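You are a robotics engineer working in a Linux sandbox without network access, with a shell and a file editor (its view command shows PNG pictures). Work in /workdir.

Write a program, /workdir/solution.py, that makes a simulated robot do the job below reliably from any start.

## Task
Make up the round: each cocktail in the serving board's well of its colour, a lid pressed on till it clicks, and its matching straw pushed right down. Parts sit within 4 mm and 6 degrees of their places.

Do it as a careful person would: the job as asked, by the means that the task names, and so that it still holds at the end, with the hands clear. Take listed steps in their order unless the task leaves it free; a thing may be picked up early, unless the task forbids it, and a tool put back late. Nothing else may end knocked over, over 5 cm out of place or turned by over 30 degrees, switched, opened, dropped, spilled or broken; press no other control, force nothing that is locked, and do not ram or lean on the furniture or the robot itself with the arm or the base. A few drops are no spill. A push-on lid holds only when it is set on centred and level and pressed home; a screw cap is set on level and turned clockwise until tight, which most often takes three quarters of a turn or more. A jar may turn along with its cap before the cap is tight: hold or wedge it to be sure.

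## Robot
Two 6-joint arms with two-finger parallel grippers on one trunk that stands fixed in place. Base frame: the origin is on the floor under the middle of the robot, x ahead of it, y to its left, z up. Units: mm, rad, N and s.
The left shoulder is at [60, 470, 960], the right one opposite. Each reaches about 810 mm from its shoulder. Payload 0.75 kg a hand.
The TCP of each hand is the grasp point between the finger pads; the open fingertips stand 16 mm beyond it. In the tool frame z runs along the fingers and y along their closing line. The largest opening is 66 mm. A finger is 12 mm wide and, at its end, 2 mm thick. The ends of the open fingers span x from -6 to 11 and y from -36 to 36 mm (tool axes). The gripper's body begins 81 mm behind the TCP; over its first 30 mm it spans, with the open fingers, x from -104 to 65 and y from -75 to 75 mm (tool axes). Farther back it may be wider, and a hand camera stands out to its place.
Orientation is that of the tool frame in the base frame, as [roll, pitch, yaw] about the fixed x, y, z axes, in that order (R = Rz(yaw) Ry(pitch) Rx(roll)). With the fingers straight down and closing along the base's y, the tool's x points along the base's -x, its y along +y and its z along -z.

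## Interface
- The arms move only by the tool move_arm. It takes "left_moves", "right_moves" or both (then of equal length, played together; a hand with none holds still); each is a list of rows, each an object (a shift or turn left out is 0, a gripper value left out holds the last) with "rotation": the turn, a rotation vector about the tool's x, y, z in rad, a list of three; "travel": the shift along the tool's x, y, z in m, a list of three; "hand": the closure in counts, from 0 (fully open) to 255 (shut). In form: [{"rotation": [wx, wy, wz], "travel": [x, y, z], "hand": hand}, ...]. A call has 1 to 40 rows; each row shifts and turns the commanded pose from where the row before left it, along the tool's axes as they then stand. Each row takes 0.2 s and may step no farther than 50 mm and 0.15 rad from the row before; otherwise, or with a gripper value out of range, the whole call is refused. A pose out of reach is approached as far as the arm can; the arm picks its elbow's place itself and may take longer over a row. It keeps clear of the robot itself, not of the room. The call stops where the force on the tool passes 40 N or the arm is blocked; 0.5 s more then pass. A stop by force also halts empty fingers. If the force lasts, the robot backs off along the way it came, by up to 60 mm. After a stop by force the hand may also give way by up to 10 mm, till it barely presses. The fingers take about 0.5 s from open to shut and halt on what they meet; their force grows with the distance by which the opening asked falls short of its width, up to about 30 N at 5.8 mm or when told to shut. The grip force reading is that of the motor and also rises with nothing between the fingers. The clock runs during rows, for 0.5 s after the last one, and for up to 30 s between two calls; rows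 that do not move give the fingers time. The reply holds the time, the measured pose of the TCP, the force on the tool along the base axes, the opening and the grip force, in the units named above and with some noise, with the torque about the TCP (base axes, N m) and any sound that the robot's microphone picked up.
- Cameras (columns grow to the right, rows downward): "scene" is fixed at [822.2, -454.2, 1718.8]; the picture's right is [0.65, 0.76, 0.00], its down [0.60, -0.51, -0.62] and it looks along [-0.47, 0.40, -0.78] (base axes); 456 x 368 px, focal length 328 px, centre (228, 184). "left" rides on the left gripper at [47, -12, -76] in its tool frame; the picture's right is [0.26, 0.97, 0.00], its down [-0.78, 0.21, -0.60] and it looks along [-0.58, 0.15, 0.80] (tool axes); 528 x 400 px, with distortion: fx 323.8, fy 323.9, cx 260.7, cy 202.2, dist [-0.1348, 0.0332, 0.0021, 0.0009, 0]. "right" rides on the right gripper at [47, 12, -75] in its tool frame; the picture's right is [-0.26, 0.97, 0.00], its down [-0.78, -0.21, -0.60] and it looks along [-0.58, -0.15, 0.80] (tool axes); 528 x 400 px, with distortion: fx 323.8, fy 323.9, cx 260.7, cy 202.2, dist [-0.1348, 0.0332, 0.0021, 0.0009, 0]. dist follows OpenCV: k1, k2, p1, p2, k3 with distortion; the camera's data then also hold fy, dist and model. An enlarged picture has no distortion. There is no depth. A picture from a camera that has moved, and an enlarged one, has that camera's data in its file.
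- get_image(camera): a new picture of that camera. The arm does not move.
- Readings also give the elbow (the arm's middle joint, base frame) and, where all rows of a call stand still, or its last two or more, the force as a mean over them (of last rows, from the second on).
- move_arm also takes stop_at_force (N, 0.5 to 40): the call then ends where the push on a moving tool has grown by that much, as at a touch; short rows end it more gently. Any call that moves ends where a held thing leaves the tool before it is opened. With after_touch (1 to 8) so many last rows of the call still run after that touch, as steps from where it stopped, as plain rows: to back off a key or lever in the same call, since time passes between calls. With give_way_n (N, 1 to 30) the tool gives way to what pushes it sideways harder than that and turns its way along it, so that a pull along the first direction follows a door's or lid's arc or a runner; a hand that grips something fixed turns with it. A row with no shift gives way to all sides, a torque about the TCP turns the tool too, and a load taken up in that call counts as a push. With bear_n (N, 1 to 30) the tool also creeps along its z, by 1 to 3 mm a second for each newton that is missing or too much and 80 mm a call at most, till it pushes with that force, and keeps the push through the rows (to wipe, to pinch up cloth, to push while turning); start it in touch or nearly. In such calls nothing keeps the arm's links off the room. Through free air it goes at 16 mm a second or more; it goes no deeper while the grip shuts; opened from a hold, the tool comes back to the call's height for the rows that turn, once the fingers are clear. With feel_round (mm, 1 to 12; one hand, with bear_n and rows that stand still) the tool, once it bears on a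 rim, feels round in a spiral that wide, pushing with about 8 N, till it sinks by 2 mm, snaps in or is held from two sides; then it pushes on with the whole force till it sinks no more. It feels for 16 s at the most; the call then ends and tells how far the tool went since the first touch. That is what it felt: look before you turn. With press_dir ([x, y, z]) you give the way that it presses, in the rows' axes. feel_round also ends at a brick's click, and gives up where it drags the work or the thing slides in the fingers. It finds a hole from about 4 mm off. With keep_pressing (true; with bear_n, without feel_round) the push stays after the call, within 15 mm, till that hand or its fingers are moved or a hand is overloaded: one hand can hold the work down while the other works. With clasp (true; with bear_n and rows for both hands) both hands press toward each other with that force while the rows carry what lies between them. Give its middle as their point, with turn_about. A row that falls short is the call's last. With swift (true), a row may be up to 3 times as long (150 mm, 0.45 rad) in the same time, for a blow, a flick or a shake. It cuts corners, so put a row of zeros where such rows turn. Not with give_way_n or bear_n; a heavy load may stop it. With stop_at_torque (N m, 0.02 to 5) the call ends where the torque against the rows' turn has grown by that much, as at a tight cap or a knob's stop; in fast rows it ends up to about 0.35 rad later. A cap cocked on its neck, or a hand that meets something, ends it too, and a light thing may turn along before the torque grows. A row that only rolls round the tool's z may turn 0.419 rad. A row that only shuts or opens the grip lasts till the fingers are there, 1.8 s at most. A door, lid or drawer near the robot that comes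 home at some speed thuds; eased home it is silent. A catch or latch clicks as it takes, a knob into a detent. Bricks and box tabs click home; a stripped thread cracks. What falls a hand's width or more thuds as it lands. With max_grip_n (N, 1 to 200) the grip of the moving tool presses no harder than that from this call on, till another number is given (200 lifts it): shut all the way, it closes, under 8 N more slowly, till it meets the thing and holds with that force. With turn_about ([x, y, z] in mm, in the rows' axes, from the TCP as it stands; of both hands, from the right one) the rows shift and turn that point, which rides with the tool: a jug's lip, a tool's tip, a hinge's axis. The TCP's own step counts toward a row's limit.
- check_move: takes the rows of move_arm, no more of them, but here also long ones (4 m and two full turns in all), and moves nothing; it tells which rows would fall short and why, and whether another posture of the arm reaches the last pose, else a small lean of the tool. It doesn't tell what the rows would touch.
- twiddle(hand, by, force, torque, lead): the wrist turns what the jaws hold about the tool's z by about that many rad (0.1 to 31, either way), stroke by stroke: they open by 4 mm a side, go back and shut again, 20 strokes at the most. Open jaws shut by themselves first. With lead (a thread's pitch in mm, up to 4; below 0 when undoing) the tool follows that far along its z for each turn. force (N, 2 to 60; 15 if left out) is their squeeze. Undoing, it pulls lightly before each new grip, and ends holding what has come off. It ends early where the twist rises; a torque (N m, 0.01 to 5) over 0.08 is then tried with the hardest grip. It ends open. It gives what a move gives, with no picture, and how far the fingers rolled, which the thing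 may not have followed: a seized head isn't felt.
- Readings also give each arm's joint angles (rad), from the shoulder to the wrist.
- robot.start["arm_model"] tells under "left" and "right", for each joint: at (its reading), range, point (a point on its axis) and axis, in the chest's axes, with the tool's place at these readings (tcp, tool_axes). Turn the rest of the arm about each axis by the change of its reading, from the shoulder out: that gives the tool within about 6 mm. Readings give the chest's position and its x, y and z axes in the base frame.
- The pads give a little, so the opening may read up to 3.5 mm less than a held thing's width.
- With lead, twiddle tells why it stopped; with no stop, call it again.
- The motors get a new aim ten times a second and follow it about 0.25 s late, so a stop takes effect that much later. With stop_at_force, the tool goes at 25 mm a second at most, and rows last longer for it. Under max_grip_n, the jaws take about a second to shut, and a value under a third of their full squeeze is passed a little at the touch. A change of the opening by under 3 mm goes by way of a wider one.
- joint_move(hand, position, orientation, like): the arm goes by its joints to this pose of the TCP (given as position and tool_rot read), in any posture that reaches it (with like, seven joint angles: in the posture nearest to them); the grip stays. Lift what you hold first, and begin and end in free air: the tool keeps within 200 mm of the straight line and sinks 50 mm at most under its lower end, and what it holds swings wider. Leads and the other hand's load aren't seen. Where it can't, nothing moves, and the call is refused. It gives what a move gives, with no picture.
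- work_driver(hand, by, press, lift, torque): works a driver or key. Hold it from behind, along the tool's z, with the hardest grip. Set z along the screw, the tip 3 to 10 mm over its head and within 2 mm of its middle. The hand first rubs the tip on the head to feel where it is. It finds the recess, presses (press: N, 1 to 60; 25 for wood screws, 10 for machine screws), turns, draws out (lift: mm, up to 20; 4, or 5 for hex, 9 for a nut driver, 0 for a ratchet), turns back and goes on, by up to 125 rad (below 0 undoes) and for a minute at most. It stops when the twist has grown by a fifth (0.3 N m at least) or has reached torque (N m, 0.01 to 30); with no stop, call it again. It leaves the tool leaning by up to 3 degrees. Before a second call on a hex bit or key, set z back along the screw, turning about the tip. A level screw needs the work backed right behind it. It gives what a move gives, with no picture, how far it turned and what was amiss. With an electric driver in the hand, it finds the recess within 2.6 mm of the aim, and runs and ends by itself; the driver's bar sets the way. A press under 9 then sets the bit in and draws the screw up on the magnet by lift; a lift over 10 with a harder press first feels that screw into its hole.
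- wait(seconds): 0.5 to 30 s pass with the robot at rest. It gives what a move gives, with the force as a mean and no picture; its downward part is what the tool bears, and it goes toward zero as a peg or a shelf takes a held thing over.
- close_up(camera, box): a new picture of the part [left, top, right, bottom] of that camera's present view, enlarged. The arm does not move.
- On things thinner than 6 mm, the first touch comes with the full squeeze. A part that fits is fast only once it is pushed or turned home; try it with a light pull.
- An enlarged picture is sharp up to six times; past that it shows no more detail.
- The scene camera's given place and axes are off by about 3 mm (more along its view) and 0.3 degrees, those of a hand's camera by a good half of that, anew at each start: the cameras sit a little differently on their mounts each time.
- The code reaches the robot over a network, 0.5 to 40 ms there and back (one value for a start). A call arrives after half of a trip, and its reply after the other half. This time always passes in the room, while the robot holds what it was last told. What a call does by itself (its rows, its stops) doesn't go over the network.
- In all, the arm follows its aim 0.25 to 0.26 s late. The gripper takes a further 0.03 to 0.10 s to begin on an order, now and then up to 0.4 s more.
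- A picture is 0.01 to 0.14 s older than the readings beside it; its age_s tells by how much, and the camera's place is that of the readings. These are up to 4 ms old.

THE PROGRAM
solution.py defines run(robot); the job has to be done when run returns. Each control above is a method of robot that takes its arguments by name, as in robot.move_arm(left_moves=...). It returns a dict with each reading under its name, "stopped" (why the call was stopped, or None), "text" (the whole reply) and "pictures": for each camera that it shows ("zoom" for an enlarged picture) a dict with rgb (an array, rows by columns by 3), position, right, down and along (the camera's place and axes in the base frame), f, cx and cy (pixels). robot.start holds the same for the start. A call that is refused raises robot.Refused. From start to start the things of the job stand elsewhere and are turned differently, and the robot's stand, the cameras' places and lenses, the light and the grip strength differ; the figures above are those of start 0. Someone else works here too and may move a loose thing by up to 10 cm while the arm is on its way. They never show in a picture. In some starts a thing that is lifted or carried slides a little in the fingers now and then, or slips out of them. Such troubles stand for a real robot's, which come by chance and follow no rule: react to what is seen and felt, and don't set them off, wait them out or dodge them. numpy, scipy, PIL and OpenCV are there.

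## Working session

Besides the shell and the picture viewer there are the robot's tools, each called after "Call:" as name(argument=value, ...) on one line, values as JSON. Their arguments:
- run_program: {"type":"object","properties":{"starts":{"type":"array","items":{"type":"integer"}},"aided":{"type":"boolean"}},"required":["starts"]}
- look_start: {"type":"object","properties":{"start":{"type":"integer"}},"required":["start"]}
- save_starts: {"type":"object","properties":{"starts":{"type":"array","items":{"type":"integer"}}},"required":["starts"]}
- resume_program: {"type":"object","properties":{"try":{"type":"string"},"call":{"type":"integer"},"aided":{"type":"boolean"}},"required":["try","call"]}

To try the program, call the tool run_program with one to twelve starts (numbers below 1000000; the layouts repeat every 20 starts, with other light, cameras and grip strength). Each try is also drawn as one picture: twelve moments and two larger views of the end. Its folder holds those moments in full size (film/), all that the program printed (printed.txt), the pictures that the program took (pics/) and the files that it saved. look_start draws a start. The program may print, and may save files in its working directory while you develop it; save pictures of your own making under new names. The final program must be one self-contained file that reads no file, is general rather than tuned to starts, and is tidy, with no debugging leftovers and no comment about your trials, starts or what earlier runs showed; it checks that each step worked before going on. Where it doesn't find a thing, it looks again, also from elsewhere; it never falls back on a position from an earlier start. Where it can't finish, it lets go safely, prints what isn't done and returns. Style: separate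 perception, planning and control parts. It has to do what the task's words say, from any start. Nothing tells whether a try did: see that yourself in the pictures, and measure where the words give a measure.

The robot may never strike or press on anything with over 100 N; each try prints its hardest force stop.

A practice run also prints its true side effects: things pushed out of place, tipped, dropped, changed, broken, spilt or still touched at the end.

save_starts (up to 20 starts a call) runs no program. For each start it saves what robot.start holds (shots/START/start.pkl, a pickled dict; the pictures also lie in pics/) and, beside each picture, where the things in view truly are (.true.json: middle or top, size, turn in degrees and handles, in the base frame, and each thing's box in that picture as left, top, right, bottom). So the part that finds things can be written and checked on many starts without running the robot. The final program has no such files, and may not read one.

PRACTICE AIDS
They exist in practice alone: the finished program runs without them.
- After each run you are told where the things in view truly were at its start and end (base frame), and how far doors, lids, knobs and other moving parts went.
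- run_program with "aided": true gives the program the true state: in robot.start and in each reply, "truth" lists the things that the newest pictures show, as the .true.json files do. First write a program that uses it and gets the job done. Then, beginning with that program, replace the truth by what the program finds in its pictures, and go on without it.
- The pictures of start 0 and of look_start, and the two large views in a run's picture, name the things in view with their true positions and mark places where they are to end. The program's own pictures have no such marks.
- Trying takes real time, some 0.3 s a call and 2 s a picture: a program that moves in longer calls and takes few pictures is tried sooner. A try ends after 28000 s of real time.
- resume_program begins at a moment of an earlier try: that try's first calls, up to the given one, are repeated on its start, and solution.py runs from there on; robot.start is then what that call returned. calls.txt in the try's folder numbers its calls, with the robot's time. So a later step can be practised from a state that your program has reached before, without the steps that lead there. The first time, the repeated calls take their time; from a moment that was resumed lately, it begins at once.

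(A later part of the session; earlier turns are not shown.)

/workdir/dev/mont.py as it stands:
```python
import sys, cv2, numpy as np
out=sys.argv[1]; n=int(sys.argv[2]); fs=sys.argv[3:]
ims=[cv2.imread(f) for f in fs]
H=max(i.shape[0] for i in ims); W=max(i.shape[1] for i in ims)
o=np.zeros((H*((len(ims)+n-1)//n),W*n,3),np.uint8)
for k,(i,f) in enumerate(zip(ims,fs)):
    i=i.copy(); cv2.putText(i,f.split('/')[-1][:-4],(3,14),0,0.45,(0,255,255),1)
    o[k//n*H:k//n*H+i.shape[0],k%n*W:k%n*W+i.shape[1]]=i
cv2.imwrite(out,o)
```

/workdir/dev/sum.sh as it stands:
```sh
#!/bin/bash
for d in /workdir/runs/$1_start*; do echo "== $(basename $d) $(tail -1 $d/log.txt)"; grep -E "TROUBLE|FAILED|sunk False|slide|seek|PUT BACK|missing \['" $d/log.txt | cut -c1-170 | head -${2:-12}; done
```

Call:
run_program(starts=[12,13,14,15,16,17,18,19,20,21,24,27], aided=true)

```text
start 12: the program ran to its end; ended at 708 s after 458 calls; force stops 0; side effects: none; picture: runs/017_start12/film.png
truly, at the start (base frame, mm): serving board middle [473.0, 1.0, 864.0], turned -87.0 degrees; teal cocktail middle [523.0, -242.0, 889.0], turned -73.0 degrees; teal straw middle [497.0, 467.0, 926.0], turned -103.0 degrees; yellow cocktail middle [429.0, -463.0, 889.0], turned 162.0 degrees; yellow straw middle [431.0, 482.0, 926.0], turned -103.0 degrees; red cocktail middle [523.0, -356.0, 889.0], turned -1.0 degrees; red straw middle [530.0, 459.0, 926.0], turned -103.0 degrees; purple cocktail middle [397.0, -229.0, 889.0], turned 13.0 degrees; purple straw middle [464.0, 475.0, 926.0], turned -103.0 degrees; cup lid middle [376.0, 227.0, 862.0], turned -93.0 degrees; cup lid middle [382.0, 329.0, 862.0], turned -41.0 degrees; cup lid middle [542.0, 242.0, 862.0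], turned 24.0 degrees; cup lid middle [513.0, 355.0, 862.0], turned -90.0 degrees; straw stand middle [481.0, 471.0, 870.0], turned -13.0 degrees; jigger middle [640.0, 220.0, 894.0], turned -90.0 degrees; sponge middle [640.0, 380.0, 866.0]
truly, at the end (base frame, mm): serving board middle [473.0, 3.0, 864.0], turned -87.0 degrees; teal cocktail middle [478.0, 133.0, 895.0], turned -26.0 degrees; teal straw middle [478.0, 134.0, 930.0], turned -142.0 degrees; yellow cocktail middle [481.0, 46.0, 895.0], turned -178.0 degrees; yellow straw middle [481.0, 46.0, 930.0], turned -141.0 degrees; red cocktail middle [473.0, -49.0, 902.0], turned 32.0 degrees; red straw middle [530.0, 459.0, 926.0], turned -103.0 degrees; purple cocktail middle [489.0, -126.0, 895.0], turned 16.0 degrees; purple straw middle [490.0, -126.0, 930.0], turned 151.0 degrees; cup lid middle [489.0, -126.0, 940.0], turned -129.0 degrees; cup lid middle [478.0, 133.0, 940.0], turned -54.0 degrees; cup lid middle [542.0, 242.0, 862.0], turned 24.0 degrees; cup lid middle [481.0, 45.0, 940.0], turned -120.0 degrees; straw stand middle [480.0, 471.0, 870.0], turned -13.0 degrees; tall glass middle [480.0, 670.0, 925.0], turned -90.0 degrees
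Trouble: the red cup or its place is not where it should be
Not done: the red cocktail is not in its well
Not done: the red cocktail has no lid pressed on
Not done: the red straw is not pushed down

start 13: the program ran to its end; ended at 661 s after 426 calls; force stops 0; side effects: none; picture: runs/017_start13/film.png
truly, at the start (base frame, mm): serving board middle [375.0, -40.0, 864.0], turned -90.0 degrees; teal cocktail middle [415.0, -297.0, 889.0], turned -168.0 degrees; teal straw middle [344.0, 409.0, 926.0], turned -109.0 degrees; yellow cocktail middle [283.0, -375.0, 889.0], turned -35.0 degrees; yellow straw middle [280.0, 431.0, 926.0], turned -109.0 degrees; red cocktail middle [427.0, -484.0, 889.0], turned -170.0 degrees; red straw middle [376.0, 398.0, 926.0], turned -109.0 degrees; purple cocktail middle [279.0, -276.0, 889.0], turned 24.0 degrees; purple straw middle [312.0, 420.0, 926.0], turned -109.0 degrees; cup lid middle [297.0, 183.0, 862.0], turned -97.0 degrees; cup lid middle [291.0, 316.0, 862.0], turned -87.0 degrees; cup lid middle [407.0, 193.0, 862.0], turned -148.0 degrees; cup lid middle [392.0, 312.0, 862.0], turned -86.0 degrees; plastic cup middle [515.0, -60.0, 887.0], turned 30.0 degrees; jigger middle [540.0, 170.0, 894.0], turned -90.0 degrees; straw stand middle [328.0, 415.0, 870.0], turned -19.0 degrees
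truly, at the end (base frame, mm): serving board middle [375.0, -40.0, 864.0], turned -90.0 degrees; teal cocktail middle [385.0, 89.0, 895.0], turned -153.0 degrees; teal straw middle [385.0, 89.0, 930.0], turned -150.0 degrees; yellow cocktail middle [386.0, 2.0, 895.0], turned -2.0 degrees; yellow straw middle [385.0, 2.0, 930.0], turned -157.0 degrees; red cocktail middle [385.0, -83.0, 895.0], turned -118.0 degrees; red straw middle [385.0, -83.0, 930.0], turned 159.0 degrees; purple cocktail middle [384.0, -169.0, 895.0], turned 11.0 degrees; purple straw middle [385.0, -169.0, 930.0], turned 143.0 degrees; cup lid middle [384.0, -169.0, 940.0], turned -96.0 degrees; cup lid middle [385.0, -83.0, 940.0], turned -141.0 degrees; cup lid middle [386.0, 2.0, 940.0], turned -164.0 degrees; cup lid middle [385.0, 89.0, 940.0], turned -99.0 degrees; straw stand middle [327.0, 415.0, 870.0], turned -19.0 degrees; shaker lid middle [580.0, 500.0, 1004.0], turned -90.0 degrees; plastic cup middle [525.0, -330.0, 887.0], turned 110.0 degrees
Trouble: the purple cup is not where it was

start 14: the program ran to its end; ended at 679 s after 464 calls; force stops 0; side effects: none; picture: runs/017_start14/film.png
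truly, at the start (base frame, mm): serving board middle [416.0, -135.0, 864.0], turned -93.0 degrees; teal cocktail middle [439.0, -384.0, 889.0], turned -79.0 degrees; teal straw middle [454.0, 297.0, 926.0], turned -106.0 degrees; yellow cocktail middle [347.0, -499.0, 889.0], turned -63.0 degrees; yellow straw middle [389.0, 316.0, 926.0], turned -106.0 degrees; red cocktail middle [462.0, -544.0, 889.0], turned 72.0 degrees; red straw middle [487.0, 288.0, 926.0], turned -106.0 degrees; purple cocktail middle [325.0, -390.0, 889.0], turned 25.0 degrees; purple straw middle [422.0, 307.0, 926.0], turned -106.0 degrees; cup lid middle [335.0, 108.0, 862.0], turned -93.0 degrees; cup lid middle [320.0, 199.0, 862.0], turned -80.0 degrees; cup lid middle [444.0, 102.0, 862.0], turned -97.0 degrees; cup lid middle [456.0, 198.0, 862.0], turned -105.0 degrees; plastic cup middle [565.0, -160.0, 887.0], turned 30.0 degrees; straw stand middle [438.0, 302.0, 870.0], turned -16.0 degrees; plastic cup middle [620.0, -80.0, 887.0], turned -10.0 degrees
truly, at the end (base frame, mm): serving board middle [416.0, -135.0, 864.0], turned -93.0 degrees; teal cocktail middle [433.0, -8.0, 895.0], turned -41.0 degrees; teal straw middle [433.0, -8.0, 930.0], turned -146.0 degrees; yellow cocktail middle [428.0, -93.0, 895.0], turned -11.0 degrees; yellow straw middle [428.0, -92.0, 930.0], turned -147.0 degrees; red cocktail middle [423.0, -179.0, 895.0], turned 120.0 degrees; red straw middle [423.0, -179.0, 930.0], turned 162.0 degrees; purple cocktail middle [419.0, -265.0, 895.0], turned 48.0 degrees; purple straw middle [419.0, -266.0, 930.0], turned -174.0 degrees; cup lid middle [428.0, -93.0, 940.0], turned -112.0 degrees; cup lid middle [423.0, -179.0, 940.0], turned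 -129.0 degrees; cup lid middle [419.0, -265.0, 940.0], turned -144.0 degrees; cup lid middle [433.0, -8.0, 940.0], turned -140.0 degrees; tall glass middle [430.0, 520.0, 925.0], turned -90.0 degrees; straw stand middle [438.0, 303.0, 870.0], turned -16.0 degrees; plastic cup middle [575.0, -430.0, 887.0], turned 110.0 degrees

start 15: the program ran to its end; ended at 623 s after 415 calls; force stops 0; side effects: none; picture: runs/017_start15/film.png
truly, at the start (base frame, mm): serving board middle [354.0, -53.0, 864.0], turned -96.0 degrees; teal cocktail middle [388.0, -295.0, 889.0], turned 143.0 degrees; teal straw middle [391.0, 442.0, 926.0], turned -62.0 degrees; yellow cocktail middle [316.0, -426.0, 889.0], turned 74.0 degrees; yellow straw middle [331.0, 409.0, 926.0], turned -62.0 degrees; red cocktail middle [418.0, -413.0, 889.0], turned -95.0 degrees; red straw middle [421.0, 458.0, 926.0], turned -62.0 degrees; purple cocktail middle [288.0, -306.0, 889.0], turned 23.0 degrees; purple straw middle [361.0, 426.0, 926.0], turned -62.0 degrees; cup lid middle [279.0, 178.0, 862.0], turned -80.0 degrees; cup lid middle [321.0, 324.0, 862.0], turned -83.0 degrees; cup lid middle [378.0, 188.0, 862.0], turned -110.0 degrees; cup lid middle [420.0, 284.0, 862.0], turned 100.0 degrees; plastic cup middle [515.0, -60.0, 887.0], turned 30.0 degrees; plastic cup middle [570.0, 20.0, 887.0], turned -10.0 degrees; straw stand middle [376.0, 434.0, 870.0], turned 28.0 degrees
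truly, at the end (base frame, mm): serving board middle [354.0, -53.0, 864.0], turned -96.0 degrees; teal cocktail middle [379.0, 74.0, 895.0], turned 154.0 degrees; teal straw middle [378.0, 75.0, 930.0], turned -108.0 degrees; yellow cocktail middle [369.0, -13.0, 895.0], turned 121.0 degrees; yellow straw middle [369.0, -13.0, 930.0], turned -106.0 degrees; red cocktail middle [360.0, -97.0, 895.0], turned -53.0 degrees; red straw middle [359.0, -97.0, 930.0], turned -53.0 degrees; purple cocktail middle [350.0, -183.0, 895.0], turned 32.0 degrees; purple straw middle [351.0, -184.0, 930.0], turned -49.0 degrees; cup lid middle [350.0, -183.0, 940.0], turned -87.0 degrees; cup lid middle [379.0, 74.0, 940.0], turned -134.0 degrees; cup lid middle [369.0, -13.0, 940.0], turned -118.0 degrees; cup lid middle [360.0, -97.0, 940.0], turned 37.0 degrees; straw stand middle [374.0, 433.0, 870.0], turned 28.0 degrees; tall glass middle [380.0, 620.0, 925.0], turned -90.0 degrees; shaker lid middle [580.0, 500.0, 1004.0], turned -90.0 degrees
Trouble: the lid is not where it was

start 16: the program ran to its end; ended at 638 s after 445 calls; force stops 0; side effects: none; picture: runs/017_start16/film.png
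truly, at the start (base frame, mm): serving board middle [383.0, 64.0, 864.0], turned -87.0 degrees; teal cocktail middle [358.0, -221.0, 889.0], turned 3.0 degrees; teal straw middle [413.0, 498.0, 926.0], turned -81.0 degrees; yellow cocktail middle [270.0, -228.0, 889.0], turned -74.0 degrees; yellow straw middle [345.0, 488.0, 926.0], turned -81.0 degrees; red cocktail middle [308.0, -364.0, 889.0], turned 52.0 degrees; red straw middle [446.0, 503.0, 926.0], turned -81.0 degrees; purple cocktail middle [270.0, -139.0, 889.0], turned -85.0 degrees; purple straw middle [379.0, 493.0, 926.0], turned -81.0 degrees; cup lid middle [272.0, 259.0, 862.0], turned -93.0 degrees; cup lid middle [293.0, 395.0, 862.0], turned -116.0 degrees; cup lid middle [370.0, 294.0, 862.0], turned -102.0 degrees; cup lid middle [426.0, 400.0, 862.0], turned -44.0 degrees; coaster middle [530.0, -370.0, 853.0], turned -90.0 degrees; plastic cup middle [525.0, -230.0, 887.0], turned 110.0 degrees; coaster middle [660.0, -330.0, 853.0], turned -70.0 degrees
truly, at the end (base frame, mm): serving board middle [383.0, 65.0, 864.0], turned -87.0 degrees; teal cocktail middle [386.0, 194.0, 895.0], turned 86.0 degrees; teal straw middle [386.0, 195.0, 930.0], turned -126.0 degrees; yellow cocktail middle [391.0, 108.0, 895.0], turned -34.0 degrees; yellow straw middle [390.0, 108.0, 930.0], turned -133.0 degrees; red cocktail middle [395.0, 23.0, 895.0], turned 95.0 degrees; red straw middle [395.0, 24.0, 930.0], turned -140.0 degrees; purple cocktail middle [401.0, -64.0, 895.0], turned -71.0 degrees; purple straw middle [400.0, -64.0, 930.0], turned -143.0 degrees; cup lid middle [395.0, 23.0, 940.0], turned -99.0 degrees; cup lid middle [401.0, -64.0, 940.0], turned -176.0 degrees; cup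 lid middle [391.0, 108.0, 940.0], turned -120.0 degrees; cup lid middle [386.0, 194.0, 940.0], turned -83.0 degrees; straw stand middle [395.0, 494.0, 870.0], turned 8.0 degrees; sponge middle [540.0, 430.0, 866.0]; tall glass middle [380.0, 720.0, 925.0], turned -90.0 degrees
Trouble: the teal cup is not where it was

start 17: the program ran to its end; ended at 673 s after 457 calls; force stops 0; side effects: none; picture: runs/017_start17/film.png
truly, at the start (base frame, mm): serving board middle [375.0, -90.0, 864.0], turned -90.0 degrees; teal cocktail middle [417.0, -369.0, 889.0], turned -127.0 degrees; teal straw middle [391.0, 324.0, 926.0], turned -89.0 degrees; yellow cocktail middle [302.0, -563.0, 889.0], turned -107.0 degrees; yellow straw middle [323.0, 322.0, 926.0], turned -89.0 degrees; red cocktail middle [411.0, -469.0, 889.0], turned -133.0 degrees; red straw middle [425.0, 324.0, 926.0], turned -89.0 degrees; purple cocktail middle [301.0, -340.0, 889.0], turned -54.0 degrees; purple straw middle [357.0, 323.0, 926.0], turned -89.0 degrees; cup lid middle [310.0, 145.0, 862.0], turned -108.0 degrees; cup lid middle [295.0, 241.0, 862.0], turned -85.0 degrees; cup lid middle [444.0, 152.0, 862.0], turned 116.0 degrees; cup lid middle [401.0, 246.0, 862.0], turned -90.0 degrees; straw stand middle [374.0, 323.0, 870.0], turned 1.0 degrees; plastic cup middle [515.0, -110.0, 887.0], turned 30.0 degrees; jigger middle [540.0, 120.0, 894.0], turned -90.0 degrees
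truly, at the end (base frame, mm): serving board middle [375.0, -90.0, 864.0], turned -90.0 degrees; teal cocktail middle [385.0, 39.0, 895.0], turned -67.0 degrees; teal straw middle [385.0, 39.0, 930.0], turned -123.0 degrees; yellow cocktail middle [386.0, -46.0, 895.0], turned -27.0 degrees; yellow straw middle [385.0, -45.0, 930.0], turned -117.0 degrees; red cocktail middle [385.0, -132.0, 895.0], turned -87.0 degrees; red straw middle [384.0, -132.0, 930.0], turned -59.0 degrees; purple cocktail middle [385.0, -220.0, 895.0], turned -44.0 degrees; purple straw middle [385.0, -219.0, 930.0], turned -176.0 degrees; cup lid middle [385.0, -132.0, 940.0], turned -129.0 degrees; cup lid middle [386.0, -46.0, 940.0], turned -118.0 degrees; cup lid middle [385.0, -220.0, 940.0], turned 64.0 degrees; cup lid middle [385.0, 39.0, 940.0], turned -171.0 degrees; tall glass middle [380.0, 570.0, 925.0], turned -90.0 degrees; straw stand middle [372.0, 324.0, 870.0], turned 1.0 degrees; shaker lid middle [580.0, 450.0, 1004.0], turned -90.0 degrees

start 18: the program ran to its end; ended at 486 s after 328 calls; force stops 0; side effects: none; picture: runs/017_start18/film.png
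truly, at the start (base frame, mm): serving board middle [336.0, 6.0, 864.0], turned -97.0 degrees; teal cocktail middle [468.0, -152.0, 889.0], turned 161.0 degrees; teal straw middle [328.0, 468.0, 926.0], turned -61.0 degrees; yellow cocktail middle [266.0, -425.0, 889.0], turned 13.0 degrees; yellow straw middle [269.0, 436.0, 926.0], turned -61.0 degrees; red cocktail middle [395.0, -337.0, 889.0], turned -47.0 degrees; red straw middle [358.0, 485.0, 926.0], turned -61.0 degrees; purple cocktail middle [284.0, -241.0, 889.0], turned 19.0 degrees; purple straw middle [298.0, 452.0, 926.0], turned -61.0 degrees; cup lid middle [300.0, 246.0, 862.0], turned -105.0 degrees; cup lid middle [296.0, 354.0, 862.0], turned -86.0 degrees; cup lid middle [404.0, 241.0, 862.0], turned -87.0 degrees; cup lid middle [397.0, 342.0, 862.0], turned -85.0 degrees; plastic cup middle [515.0, -10.0, 887.0], turned 30.0 degrees; plastic cup middle [570.0, 70.0, 887.0], turned -10.0 degrees; plastic cup middle [580.0, -150.0, 887.0], turned -90.0 degrees
truly, at the end (base frame, mm): serving board middle [336.0, 5.0, 864.0], turned -97.0 degrees; teal cocktail middle [362.0, 132.0, 895.0], turned 167.0 degrees; teal straw middle [362.0, 133.0, 930.0], turned -118.0 degrees; yellow cocktail middle [351.0, 48.0, 895.0], turned 63.0 degrees; yellow straw middle [269.0, 435.0, 926.0], turned -61.0 degrees; red cocktail middle [342.0, -40.0, 895.0], turned -11.0 degrees; red straw middle [342.0, -39.0, 930.0], turned -154.0 degrees; purple cocktail middle [331.0, -125.0, 895.0], turned 26.0 degrees; purple straw middle [298.0, 452.0, 926.0], turned -61.0 degrees; cup lid middle [331.0, -125.0, 940.0], turned -155.0 degrees; cup lid middle [362.0, 132.0, 940.0], turned -107.0 degrees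; cup lid middle [351.0, 48.0, 940.0], turned -108.0 degrees; cup lid middle [342.0, -40.0, 940.0], turned -124.0 degrees; straw stand middle [313.0, 460.0, 870.0], turned 29.0 degrees; tall glass middle [380.0, 670.0, 925.0], turned -90.0 degrees; shaker lid middle [580.0, 550.0, 1004.0], turned -90.0 degrees
Not done: the purple straw is not pushed down
Not done: the yellow straw is not pushed down

start 19: the program ran to its end; ended at 724 s after 512 calls; force stops 0; side effects: none; picture: runs/017_start19/film.png
truly, at the start (base frame, mm): serving board middle [371.0, -98.0, 864.0], turned -87.0 degrees; teal cocktail middle [422.0, -330.0, 889.0], turned -75.0 degrees; teal straw middle [328.0, 367.0, 926.0], turned -102.0 degrees; yellow cocktail middle [290.0, -512.0, 889.0], turned -89.0 degrees; yellow straw middle [261.0, 381.0, 926.0], turned -102.0 degrees; red cocktail middle [386.0, -512.0, 889.0], turned -84.0 degrees; red straw middle [361.0, 361.0, 926.0], turned -102.0 degrees; purple cocktail middle [329.0, -376.0, 889.0], turned 0.0 degrees; purple straw middle [294.0, 374.0, 926.0], turned -102.0 degrees; cup lid middle [279.0, 148.0, 862.0], turned 54.0 degrees; cup lid middle [298.0, 254.0, 862.0], turned 6.0 degrees; cup lid middle [424.0, 141.0, 862.0], turned -63.0 degrees; cup lid middle [421.0, 257.0, 862.0], turned -92.0 degrees; plastic cup middle [515.0, -110.0, 887.0], turned 30.0 degrees; plastic cup middle [580.0, -250.0, 887.0], turned -90.0 degrees; plastic cup middle [570.0, -30.0, 887.0], turned -10.0 degrees
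truly, at the end (base frame, mm): serving board middle [365.0, -102.0, 864.0], turned -89.0 degrees; teal cocktail middle [374.0, 27.0, 895.0], turned -39.0 degrees; teal straw middle [374.0, 28.0, 930.0], turned -134.0 degrees; yellow cocktail middle [375.0, -58.0, 895.0], turned -27.0 degrees; yellow straw middle [375.0, -57.0, 930.0], turned -138.0 degrees; red cocktail middle [376.0, -146.0, 895.0], turned -30.0 degrees; red straw middle [377.0, -146.0, 930.0], turned 175.0 degrees; purple cocktail middle [377.0, -232.0, 895.0], turned 19.0 degrees; purple straw middle [377.0, -232.0, 930.0], turned 136.0 degrees; cup lid middle [376.0, -146.0, 940.0], turned 28.0 degrees; cup lid middle [374.0, 27.0, 940.0], turned -7.0 degrees; cup lid middle [377.0, -232.0, 940.0], turned -117.0 degrees; cup lid middle [375.0, -58.0, 940.0], turned -140.0 degrees; straw stand middle [310.0, 371.0, 870.0], turned -12.0 degrees; tall glass middle [380.0, 570.0, 925.0], turned -90.0 degrees; shaker lid middle [580.0, 450.0, 1004.0], turned -90.0 degrees

start 20: the program ran to its end; ended at 773 s after 529 calls; force stops 0; side effects: none; picture: runs/017_start20/film.png
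truly, at the start (base frame, mm): serving board middle [468.0, 7.0, 864.0], turned -87.0 degrees; teal cocktail middle [503.0, -254.0, 889.0], turned 7.0 degrees; teal straw middle [468.0, 488.0, 926.0], turned -53.0 degrees; yellow cocktail middle [379.0, -346.0, 889.0], turned -48.0 degrees; yellow straw middle [413.0, 447.0, 926.0], turned -53.0 degrees; red cocktail middle [514.0, -364.0, 889.0], turned -159.0 degrees; red straw middle [495.0, 508.0, 926.0], turned -53.0 degrees; purple cocktail middle [396.0, -241.0, 889.0], turned 33.0 degrees; purple straw middle [440.0, 467.0, 926.0], turned -53.0 degrees; cup lid middle [372.0, 238.0, 862.0], turned -78.0 degrees; cup lid middle [388.0, 361.0, 862.0], turned -96.0 degrees; cup lid middle [525.0, 235.0, 862.0], turned 84.0 degrees; cup lid middle [529.0, 330.0, 862.0], turned 104.0 degrees; plastic cup middle [615.0, -10.0, 887.0], turned 30.0 degrees; straw stand middle [454.0, 478.0, 870.0], turned 37.0 degrees; plastic cup middle [670.0, 70.0, 887.0], turned -10.0 degrees
truly, at the end (base frame, mm): serving board middle [468.0, 7.0, 864.0], turned -87.0 degrees; teal cocktail middle [471.0, 137.0, 895.0], turned 45.0 degrees; teal straw middle [470.0, 137.0, 930.0], turned -94.0 degrees; yellow cocktail middle [475.0, 51.0, 895.0], turned 10.0 degrees; yellow straw middle [475.0, 52.0, 930.0], turned -94.0 degrees; red cocktail middle [481.0, -34.0, 895.0], turned -125.0 degrees; red straw middle [480.0, -34.0, 930.0], turned -39.0 degrees; purple cocktail middle [485.0, -121.0, 895.0], turned 37.0 degrees; purple straw middle [484.0, -121.0, 930.0], turned -38.0 degrees; cup lid middle [475.0, 51.0, 940.0], turned -86.0 degrees; cup lid middle [471.0, 137.0, 940.0], turned -116.0 degrees; cup lid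 middle [481.0, -34.0, 940.0], turned 81.0 degrees; cup lid middle [485.0, -121.0, 940.0], turned 52.0 degrees; straw stand middle [453.0, 477.0, 870.0], turned 36.0 degrees; tall glass middle [480.0, 670.0, 925.0], turned -90.0 degrees; shaker lid middle [680.0, 550.0, 1004.0], turned -90.0 degrees
Trouble: the yellow cup or its place is not where it should be
Trouble: the yellow cup or its place is not where it should be
Trouble: the yellow cup or its place is not where it should be

start 21: the program ran to its end; ended at 694 s after 456 calls; force stops 1, the hardest at 40 N; side effects: none; picture: runs/017_start21/film.png
truly, at the start (base frame, mm): serving board middle [479.0, -105.0, 864.0], turned -91.0 degrees; teal cocktail middle [495.0, -325.0, 889.0], turned -92.0 degrees; teal straw middle [430.0, 373.0, 926.0], turned -76.0 degrees; yellow cocktail middle [422.0, -457.0, 889.0], turned -69.0 degrees; yellow straw middle [364.0, 357.0, 926.0], turned -76.0 degrees; red cocktail middle [521.0, -448.0, 889.0], turned 75.0 degrees; red straw middle [463.0, 381.0, 926.0], turned -76.0 degrees; purple cocktail middle [393.0, -340.0, 889.0], turned 122.0 degrees; purple straw middle [397.0, 365.0, 926.0], turned -76.0 degrees; cup lid middle [429.0, 128.0, 862.0], turned -87.0 degrees; cup lid middle [366.0, 275.0, 862.0], turned -88.0 degrees; cup lid middle [538.0, 141.0, 862.0], turned -161.0 degrees; cup lid middle [513.0, 262.0, 862.0], turned -62.0 degrees; straw stand middle [414.0, 369.0, 870.0], turned 14.0 degrees; jigger middle [640.0, 120.0, 894.0], turned -90.0 degrees; plastic cup middle [615.0, -110.0, 887.0], turned 30.0 degrees
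truly, at the end (base frame, mm): serving board middle [479.0, -105.0, 864.0], turned -91.0 degrees; teal cocktail middle [491.0, 25.0, 895.0], turned -91.0 degrees; teal straw middle [490.0, 25.0, 930.0], turned -116.0 degrees; yellow cocktail middle [490.0, -61.0, 895.0], turned -27.0 degrees; yellow straw middle [490.0, -61.0, 930.0], turned -102.0 degrees; red cocktail middle [488.0, -148.0, 895.0], turned 110.0 degrees; red straw middle [488.0, -148.0, 930.0], turned -46.0 degrees; purple cocktail middle [487.0, -235.0, 895.0], turned 140.0 degrees; purple straw middle [487.0, -234.0, 930.0], turned 151.0 degrees; cup lid middle [488.0, -148.0, 940.0], turned -78.0 degrees; cup lid middle [491.0, 25.0, 940.0], turned -131.0 degrees; cup lid middle [490.0, -61.0, 940.0], turned -159.0 degrees; cup lid middle [487.0, -235.0, 940.0], turned -119.0 degrees; straw stand middle [410.0, 371.0, 870.0], turned 15.0 degrees; tall glass middle [486.0, 579.0, 925.0], turned -88.0 degrees; tumbler middle [420.0, 710.0, 896.0], turned -90.0 degrees
Trouble: the left arm was stopped: stopped in row 2 (left hand): the force on the tool passed its limit at 40 N (the readings are from after the stop); the commanded pose is now the measured one

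start 24: the program ran to its end; ended at 683 s after 479 calls; force stops 0; side effects: none; picture: runs/017_start24/film.png
truly, at the start (base frame, mm): serving board middle [467.0, -49.0, 864.0], turned -97.0 degrees; teal cocktail middle [463.0, -281.0, 889.0], turned -104.0 degrees; teal straw middle [464.0, 395.0, 926.0], turned -96.0 degrees; yellow cocktail middle [389.0, -409.0, 889.0], turned 78.0 degrees; yellow straw middle [397.0, 402.0, 926.0], turned -96.0 degrees; red cocktail middle [508.0, -384.0, 889.0], turned -46.0 degrees; red straw middle [498.0, 392.0, 926.0], turned -96.0 degrees; purple cocktail middle [367.0, -307.0, 889.0], turned 83.0 degrees; purple straw middle [430.0, 399.0, 926.0], turned -96.0 degrees; cup lid middle [392.0, 186.0, 862.0], turned -89.0 degrees; cup lid middle [389.0, 297.0, 862.0], turned -102.0 degrees; cup lid middle [559.0, 199.0, 862.0], turned -100.0 degrees; cup lid middle [510.0, 297.0, 862.0], turned -88.0 degrees; straw stand middle [447.0, 397.0, 870.0], turned -6.0 degrees; jigger middle [640.0, 170.0, 894.0], turned -90.0 degrees; plastic cup middle [615.0, -60.0, 887.0], turned 30.0 degrees
truly, at the end (base frame, mm): serving board middle [467.0, -49.0, 864.0], turned -97.0 degrees; teal cocktail middle [492.0, 78.0, 895.0], turned -58.0 degrees; teal straw middle [492.0, 78.0, 930.0], turned -128.0 degrees; yellow cocktail middle [483.0, -6.0, 895.0], turned 115.0 degrees; yellow straw middle [483.0, -6.0, 930.0], turned -117.0 degrees; red cocktail middle [471.0, -93.0, 895.0], turned -13.0 degrees; red straw middle [471.0, -93.0, 930.0], turned 176.0 degrees; purple cocktail middle [461.0, -178.0, 895.0], turned 90.0 degrees; purple straw middle [460.0, -177.0, 930.0], turned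 -154.0 degrees; cup lid middle [461.0, -178.0, 940.0], turned -125.0 degrees; cup lid middle [471.0, -93.0, 940.0], turned -157.0 degrees; cup lid middle [483.0, -6.0, 940.0], turned -121.0 degrees; cup lid middle [492.0, 78.0, 940.0], turned -129.0 degrees; straw stand middle [444.0, 396.0, 870.0], turned -6.0 degrees; tall glass middle [480.0, 620.0, 925.0], turned -90.0 degrees; shaker lid middle [680.0, 500.0, 1004.0], turned -90.0 degrees

start 27: the program ran to its end; ended at 592 s after 421 calls; force stops 0; side effects: none; picture: runs/017_start27/film.png
truly, at the start (base frame, mm): serving board middle [394.0, 11.0, 864.0], turned -90.0 degrees; teal cocktail middle [515.0, -176.0, 889.0], turned -81.0 degrees; teal straw middle [419.0, 442.0, 926.0], turned -121.0 degrees; yellow cocktail middle [340.0, -393.0, 889.0], turned 129.0 degrees; yellow straw middle [360.0, 477.0, 926.0], turned -121.0 degrees; red cocktail middle [453.0, -311.0, 889.0], turned 14.0 degrees; red straw middle [448.0, 425.0, 926.0], turned -121.0 degrees; purple cocktail middle [349.0, -217.0, 889.0], turned 56.0 degrees; purple straw middle [390.0, 460.0, 926.0], turned -121.0 degrees; cup lid middle [408.0, 242.0, 862.0], turned -101.0 degrees; cup lid middle [362.0, 341.0, 862.0], turned -93.0 degrees; cup lid middle [510.0, 250.0, 862.0], turned 85.0 degrees; cup lid middle [451.0, 346.0, 862.0], turned -90.0 degrees; plastic cup middle [565.0, -10.0, 887.0], turned 30.0 degrees; straw stand middle [404.0, 451.0, 870.0], turned -31.0 degrees; jigger middle [590.0, 220.0, 894.0], turned -90.0 degrees
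truly, at the end (base frame, mm): serving board middle [393.0, 11.0, 864.0], turned -90.0 degrees; teal cocktail middle [403.0, 140.0, 895.0], turned -13.0 degrees; teal straw middle [404.0, 141.0, 930.0], turned -159.0 degrees; yellow cocktail middle [403.0, 54.0, 895.0], turned 171.0 degrees; yellow straw middle [403.0, 53.0, 930.0], turned -172.0 degrees; red cocktail middle [405.0, -31.0, 895.0], turned 43.0 degrees; red straw middle [404.0, -30.0, 930.0], turned 119.0 degrees; purple cocktail middle [404.0, -118.0, 895.0], turned 62.0 degrees; purple straw middle [403.0, -117.0, 930.0], turned 142.0 degrees; cup lid middle [403.0, 54.0, 940.0], turned -119.0 degrees; cup lid middle [404.0, -118.0, 940.0], turned -158.0 degrees; cup lid middle [405.0, -31.0, 940.0], turned 53.0 degrees; cup lid middle [403.0, 140.0, 940.0], turned -135.0 degrees; straw stand middle [400.0, 452.0, 870.0], turned -31.0 degrees; tall glass middle [430.0, 670.0, 925.0], turned -90.0 degrees; shaker lid middle [630.0, 550.0, 1004.0], turned -90.0 degrees
```

```bash
cd /workdir; awk 'NR%4==1' /tmp/mon.txt | cut -c1-100; dev/sum.sh 017 5 | cut -c1-150; cut -d'|' -f2 /tmp/mock.txt | grep -o "hand:clutter [^#]*" | tr '\n' ';'; grep -c . /tmp/mock.txt
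```

```text
04:09:53 373 0.91 15 1 
04:13:54 2526 17.07 15 112 15 149 15 227 15 149 15 218 15 186 15 182 15 177 15 178 15 281 15 281 15 
04:17:54 2153 7.63 15 145 15 149 15 227 15 149 15 194 15 203 15 149 15 193 15 193 15 204 15 205 15 1
04:21:55 2163 10.92 15 156 15 152 15 227 15 149 15 194 15 203 15 149 15 193 15 193 15 204 15 205 15 
04:25:55 2174 8.56 15 156 15 153 15 227 15 150 15 195 15 203 15 151 15 194 15 193 15 204 15 205 15 1
04:29:56 1004 6.68 15 159 15 15 15 152 15 153 15 194 15 15 15 150 15 
== 017_start12  707.6 END real 1075 cpu 132 pics 171
 206.0  look f23 FAILED red cup [490.6 -46.9 894.8] ln0.0 T[-16.6  -5.1   7.2]/57 m0.07/98,0.02/104,0.03/106
 206.0 TROUBLE the red cup or its place is not where it should be
 222.6   seek red cup [490.6 -46.9 894.8] ln0.0 T[-16.6  -5.1   7.2]/57 on None MISSING
 222.6  survey f24 missing ['red cup'] 0.79 0.90 1.00 0.85 0.94 0.88 0.91 0.90 0.89 0.46 0.46 0.84 0.49
 231.4   seek red cup [490.6 -46.9 894.8] ln0.0 T[-16.6  -5.1   7.2]/57 on None MISSING
== 017_start13  660.7 END real 1077 cpu 139 pics 159
  13.1  survey f0 missing ['lid'] 0.93 0.85 0.93 0.95 0.97 0.96 0.93 0.89 0.84 0.97 0.96 0.86 0.97
  13.1  survey f3 missing ['lid'] 0.96 0.84 1.00 0.87 0.97 0.95 0.91 0.88 0.84 0.99 0.93 0.91 0.97
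  47.6   seek lid [ 0.   0.  12.2] ln0.0 T[297.  183.  849.9]/0 on None MISSING
  47.6  survey f5 missing ['lid'] 0.00 1.00 0.00 0.00 0.00 0.00 0.94 0.00 0.76 1.00 0.62 0.95 1.00
  52.6   seek lid [286.9 310.6 862.2] ln0.0 T[ 4.1  5.4 -0.2]/0 on None 
== 017_start14  678.9 END real 1141 cpu 147 pics 163
== 017_start15  623.0 END real 1066 cpu 133 pics 151
 273.8  look f30 FAILED lid [372.9 188.  862.1] ln0.0 T[-50.9   7.   -0.1]/0 m0.03/118
 273.8 TROUBLE the lid is not where it was
 288.1   seek lid [318.2 194.5 862.1] ln0.0 T[ 3.8  0.5 -0.1]/0 on None 
 500.4   slide -23.0
 503.1   slide 21.0
== 017_start16  637.5 END real 1044 cpu 120 pics 158
 126.3  look f14 FAILED teal cup [289.5  36.4 889. ] ln0.0 T[ -3.5 -76.4   0. ]/0 m0.14/118
 126.3 TROUBLE the teal cup is not where it was
 141.1   seek teal cup [285.7 -31.6 889. ] ln0.0 T[ 0.3 -8.4 -0. ]/0 on None 
== 017_start17  672.8 END real 1132 cpu 142 pics 164
 545.8   sunk False [-0.8 -2.1 91.9] 
== 017_start18  485.8 END real 953 cpu 137 pics 124
== 017_start19  724.2 END real 1172 cpu 144 pics 169
 163.3   sunk False [ 6.3  5.4 16.6] 
== 017_start20  773.2 END real 1199 cpu 148 pics 191
 149.3  look f16 FAILED yellow cup [481.8  43.4 983.9] ln0.7 T[ 5.2 10.6 -7.9]/14 m0.27/92,0.07/72,0.18/91 board [465.3  -1.4 864.2] ln0.0 T[ 2.7  8.4
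 149.3 TROUBLE the yellow cup or its place is not where it should be
 167.3  look f19 FAILED yellow cup [474.6  39.4 991.8] ln0.4 T[ 3.4 11.6 -8.8]/13 m0.30/86,0.06/66,0.13/91 board [465.2  -1.5 864.2] ln0.0 T[ 2.8  8.5
 167.3 TROUBLE the yellow cup or its place is not where it should be
 186.0  look f22 FAILED yellow cup [470.4  37.8 986. ] ln0.3 T[ 3.6 11.2 -9. ]/11 m0.47/85,0.09/65,0.15/92 board [465.2  -1.5 864.2] ln0.0 T[ 2.8  8.5
== 017_start21  693.8 END real 1122 cpu 153 pics 163
 515.3 TROUBLE the left arm was stopped: stopped in row 2 (left hand): the force on the tool passed its limit at 40 N (the readings are from after the
== 017_start24  682.6 END real 1127 cpu 145 pics 174
== 017_start27  592.2 END real 1002 cpu 117 pics 148
 470.3   sunk False [ 1.5 -1.8 90.7] 
hand:clutter 70@326jigger;hand:clutter 48@68plastic cup;hand:clutter 40@20plastic cup;hand:clutter 54@95plastic cup;hand:clutter 73@84coaster;hand:clutter 69@162jigger;hand:clutter 80@71plastic cup;hand:clutter 34@67plastic cup;hand:clutter 41@124plastic cup;hand:clutter 89@212jigger;hand:clutter 43@69plastic cup;hand:clutter 58@212jigger;13
```

```bash
cd /workdir; awk '/PICK right red cup/{f=1} f' runs/017_start12/log.txt | head -22 | cut -c1-200
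```

```text
 166.1 PICK right red cup cost 0.0 tilt 25 az 13 h 52.0 to board [491.6 -45.9 855.8] True
 173.0  look f19 ok red cup [ 528.6 -361.7  889. ] ln0.0 T[-5.6  5.7  0. ]/0 m0.99/120
 176.8  look f20 ok red cup [ 528.6 -361.6  889. ] ln0.0 T[-5.6  5.6  0. ]/0 m0.95/118
 185.7  look f21 ok red cup [494.8 -43.3 988.5] ln0.3 T[-5.8  5.3  0.5]/0 m0.91/67,0.93/73,0.95/96 board [478.6  -3.4 863.8] ln0.0 T[-5.6  4.4  0.2]/0 m0.98/202,0.93/160,0.95/43
 189.6  look f22 ok red cup [492.  -46.8 926.4] ln0.5 T[-6.   4.8  0.6]/0 m0.88/66,0.89/65,0.89/94 board [478.5  -3.4 863.8] ln0.0 T[-5.5  4.4  0.2]/0 m0.96/164,0.97/116,0.95/63
 189.6   sink from [ 0.6 -0.7 31.6] gap 51.8 pinch 51.8
 191.7    moved [-0.9 -1.8 25.3] [-8.  -7.9 -2.3]
 192.6    moved [-0.6 -1.2 24.8] [-7.5 -7.7 -2.8]
 193.6    moved [ 0.4  0.1 25.4] [-7.4 -7.2 -2.2]
 194.5    moved [ 0.7  0.1 25.7] [ 2.6  1.4 -4.2]
 195.4    moved [ 0.3  0.6 26.1] [ 4.9  3.8 -2.5]
 196.3    moved [-0.   0.1 25.6] [10.3  9.1 -1.5]
 198.0    moved [-0.5  1.1 12.6] [ 5.4  4.9 -0.4]
 199.6    moved [-1.4 -0.1  1.7] [-3.2 -3.4 -0.5]
 200.7    press 2.0 [-1.7 -1.3 -0.2] [-1.5 -1.   0.2]
 201.9    press 4.0 [-2.7 -2.3 -2.9] [-0.1  0.6  0.9]
 203.2    press 0.0 [-2.8 -2.7 -3.6] [-3.2 -3.2 -1.9]
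 203.2   sunk True [-2.8 -2.7 -3.6] 
 206.0  look f23 FAILED red cup [490.6 -46.9 894.8] ln0.0 T[-16.6  -5.1   7.2]/57 m0.07/98,0.02/104,0.03/106
 206.0 TROUBLE the red cup or its place is not where it should be
 212.7 REGROUP []
 222.6   seek red cup [490.6 -46.9 894.8] ln0.0 T[-16.6  -5.1   7.2]/57 on None MISSING
```

```bash
cd /workdir; python dev/mont.py view/a.png 1 runs/017_start12/f022.jpg runs/017_start12/f023.jpg; awk '/PICK.* cup/{n++} n==4' runs/017_start19/log.txt | head -24 | cut -c1-200;  awk '/PICK.*yellow cup/{n++} n==1' runs/017_start20/log.txt | grep -v "seek\|survey" | head -34 | cut -c1-170
```

```text
 186.7 PICK right purple cup cost 0.0 tilt 25 az 19 h 52.0 to board [ 377.6 -235.5  856.2] True
 191.8  look f21 ok purple cup [ 327.2 -380.4  889. ] ln0.0 T[ 1.8  4.4 -0. ]/0 m0.99/118
 195.0  look f22 ok purple cup [ 327.1 -380.4  889. ] ln0.0 T[1.9 4.4 0. ]/0 m0.96/128
 204.8  look f23 ok purple cup [ 379.8 -236.4  986.7] ln0.4 T[1.2 5.4 0.3]/0 m0.63/90,0.90/58,0.98/94 board [ 364.5 -106.4  864.2] ln0.0 T[ 0.5  4.4 -0.2]/0 m0.91/108,0.94/53,0.91/32
 209.7  look f24 ok purple cup [ 377.6 -235.4  925.4] ln0.3 T[ 0.4  4.4 -0.4]/0 m0.79/89,0.86/56,0.98/94 board [ 364.5 -106.4  864.2] ln0.0 T[ 0.5  4.4 -0.2]/0 m0.89/75,0.94/35,1.00/37
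 209.7   sink from [ 0.4  0.2 30.2] gap 52.0 pinch 51.8
 211.7    moved [ 0.2  0.1 26.8] [1.2 0.5 2.6]
 213.7    moved [-1.   1.2 14.1] [0.3 0.9 2. ]
 214.8    moved [0.9 0.3 4.4] [0.4 0.3 2.2]
 215.9    press 2.0 [-0.5 -0.6  1.4] [0.8 0.4 2.1]
 217.1    press 4.0 [-1.2 -0.9  0.3] [0.6 1.3 1.5]
 218.4    press 0.0 [-1.3 -0.9  0.2] [-1.5 -0.9  0.2]
 218.4   sunk True [-1.3 -0.9  0.2] 
 221.2  look f25 ok purple cup [ 376.2 -236.6  895.1] ln0.2 T[ 0.8  4.6 -0.1]/0 m0.88/106,0.79/66,0.95/106
 221.2   placed [-0.9 -0.9 -0.1] holds True
 127.2 PICK right yellow cup cost 0.8 tilt 35 az -10 h 52.0 to board [474.3  42.1 856.2] True
 133.5  look f14 ok yellow cup [ 373.2 -356.1  889. ] ln0.0 T[ 5.8 10.1 -0. ]/0 m0.95/118
 136.6  look f15 ok yellow cup [ 373. -356.  889.] ln0.0 T[ 6. 10. -0.]/0 m0.81/121
 149.3  look f16 FAILED yellow cup [481.8  43.4 983.9] ln0.7 T[ 5.2 10.6 -7.9]/14 m0.27/92,0.07/72,0.18/91 board [465.3  -1.4 864.2] ln0.0 T[ 2.7  8.4 -0.2]/0 m0.92/179,0
 149.3 TROUBLE the yellow cup or its place is not where it should be
 153.7    press 0.0 [ 7.5  1.  89.2] [-6.8 -8.4 -3.3]
 153.7 REGROUP ['yellow cup']
 158.0  look f18 ok
 167.3  look f19 FAILED yellow cup [474.6  39.4 991.8] ln0.4 T[ 3.4 11.6 -8.8]/13 m0.30/86,0.06/66,0.13/91 board [465.2  -1.5 864.2] ln0.0 T[ 2.8  8.5 -0.2]/0 m0.93/176,0
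 167.3 TROUBLE the yellow cup or its place is not where it should be
 172.0    press 0.0 [ 0.5 -2.2 96.7] [8.  9.7 1.3]
 172.0 REGROUP ['yellow cup']
 176.3  look f21 ok
 186.0  look f22 FAILED yellow cup [470.4  37.8 986. ] ln0.3 T[ 3.6 11.2 -9. ]/11 m0.47/85,0.09/65,0.15/92 board [465.2  -1.5 864.2] ln0.0 T[ 2.8  8.5 -0.2]/0 m0.93/174,0
 186.0 TROUBLE the yellow cup or its place is not where it should be
 190.7    press 0.0 [-3.7 -4.2 91. ] [-4.9 -6.  -2.6]
 190.7 REGROUP ['yellow cup']
 194.9  look f24 ok
 194.9 PUT BACK yellow cup
 218.8 REGROUP []
 224.3  look f26 ok
```

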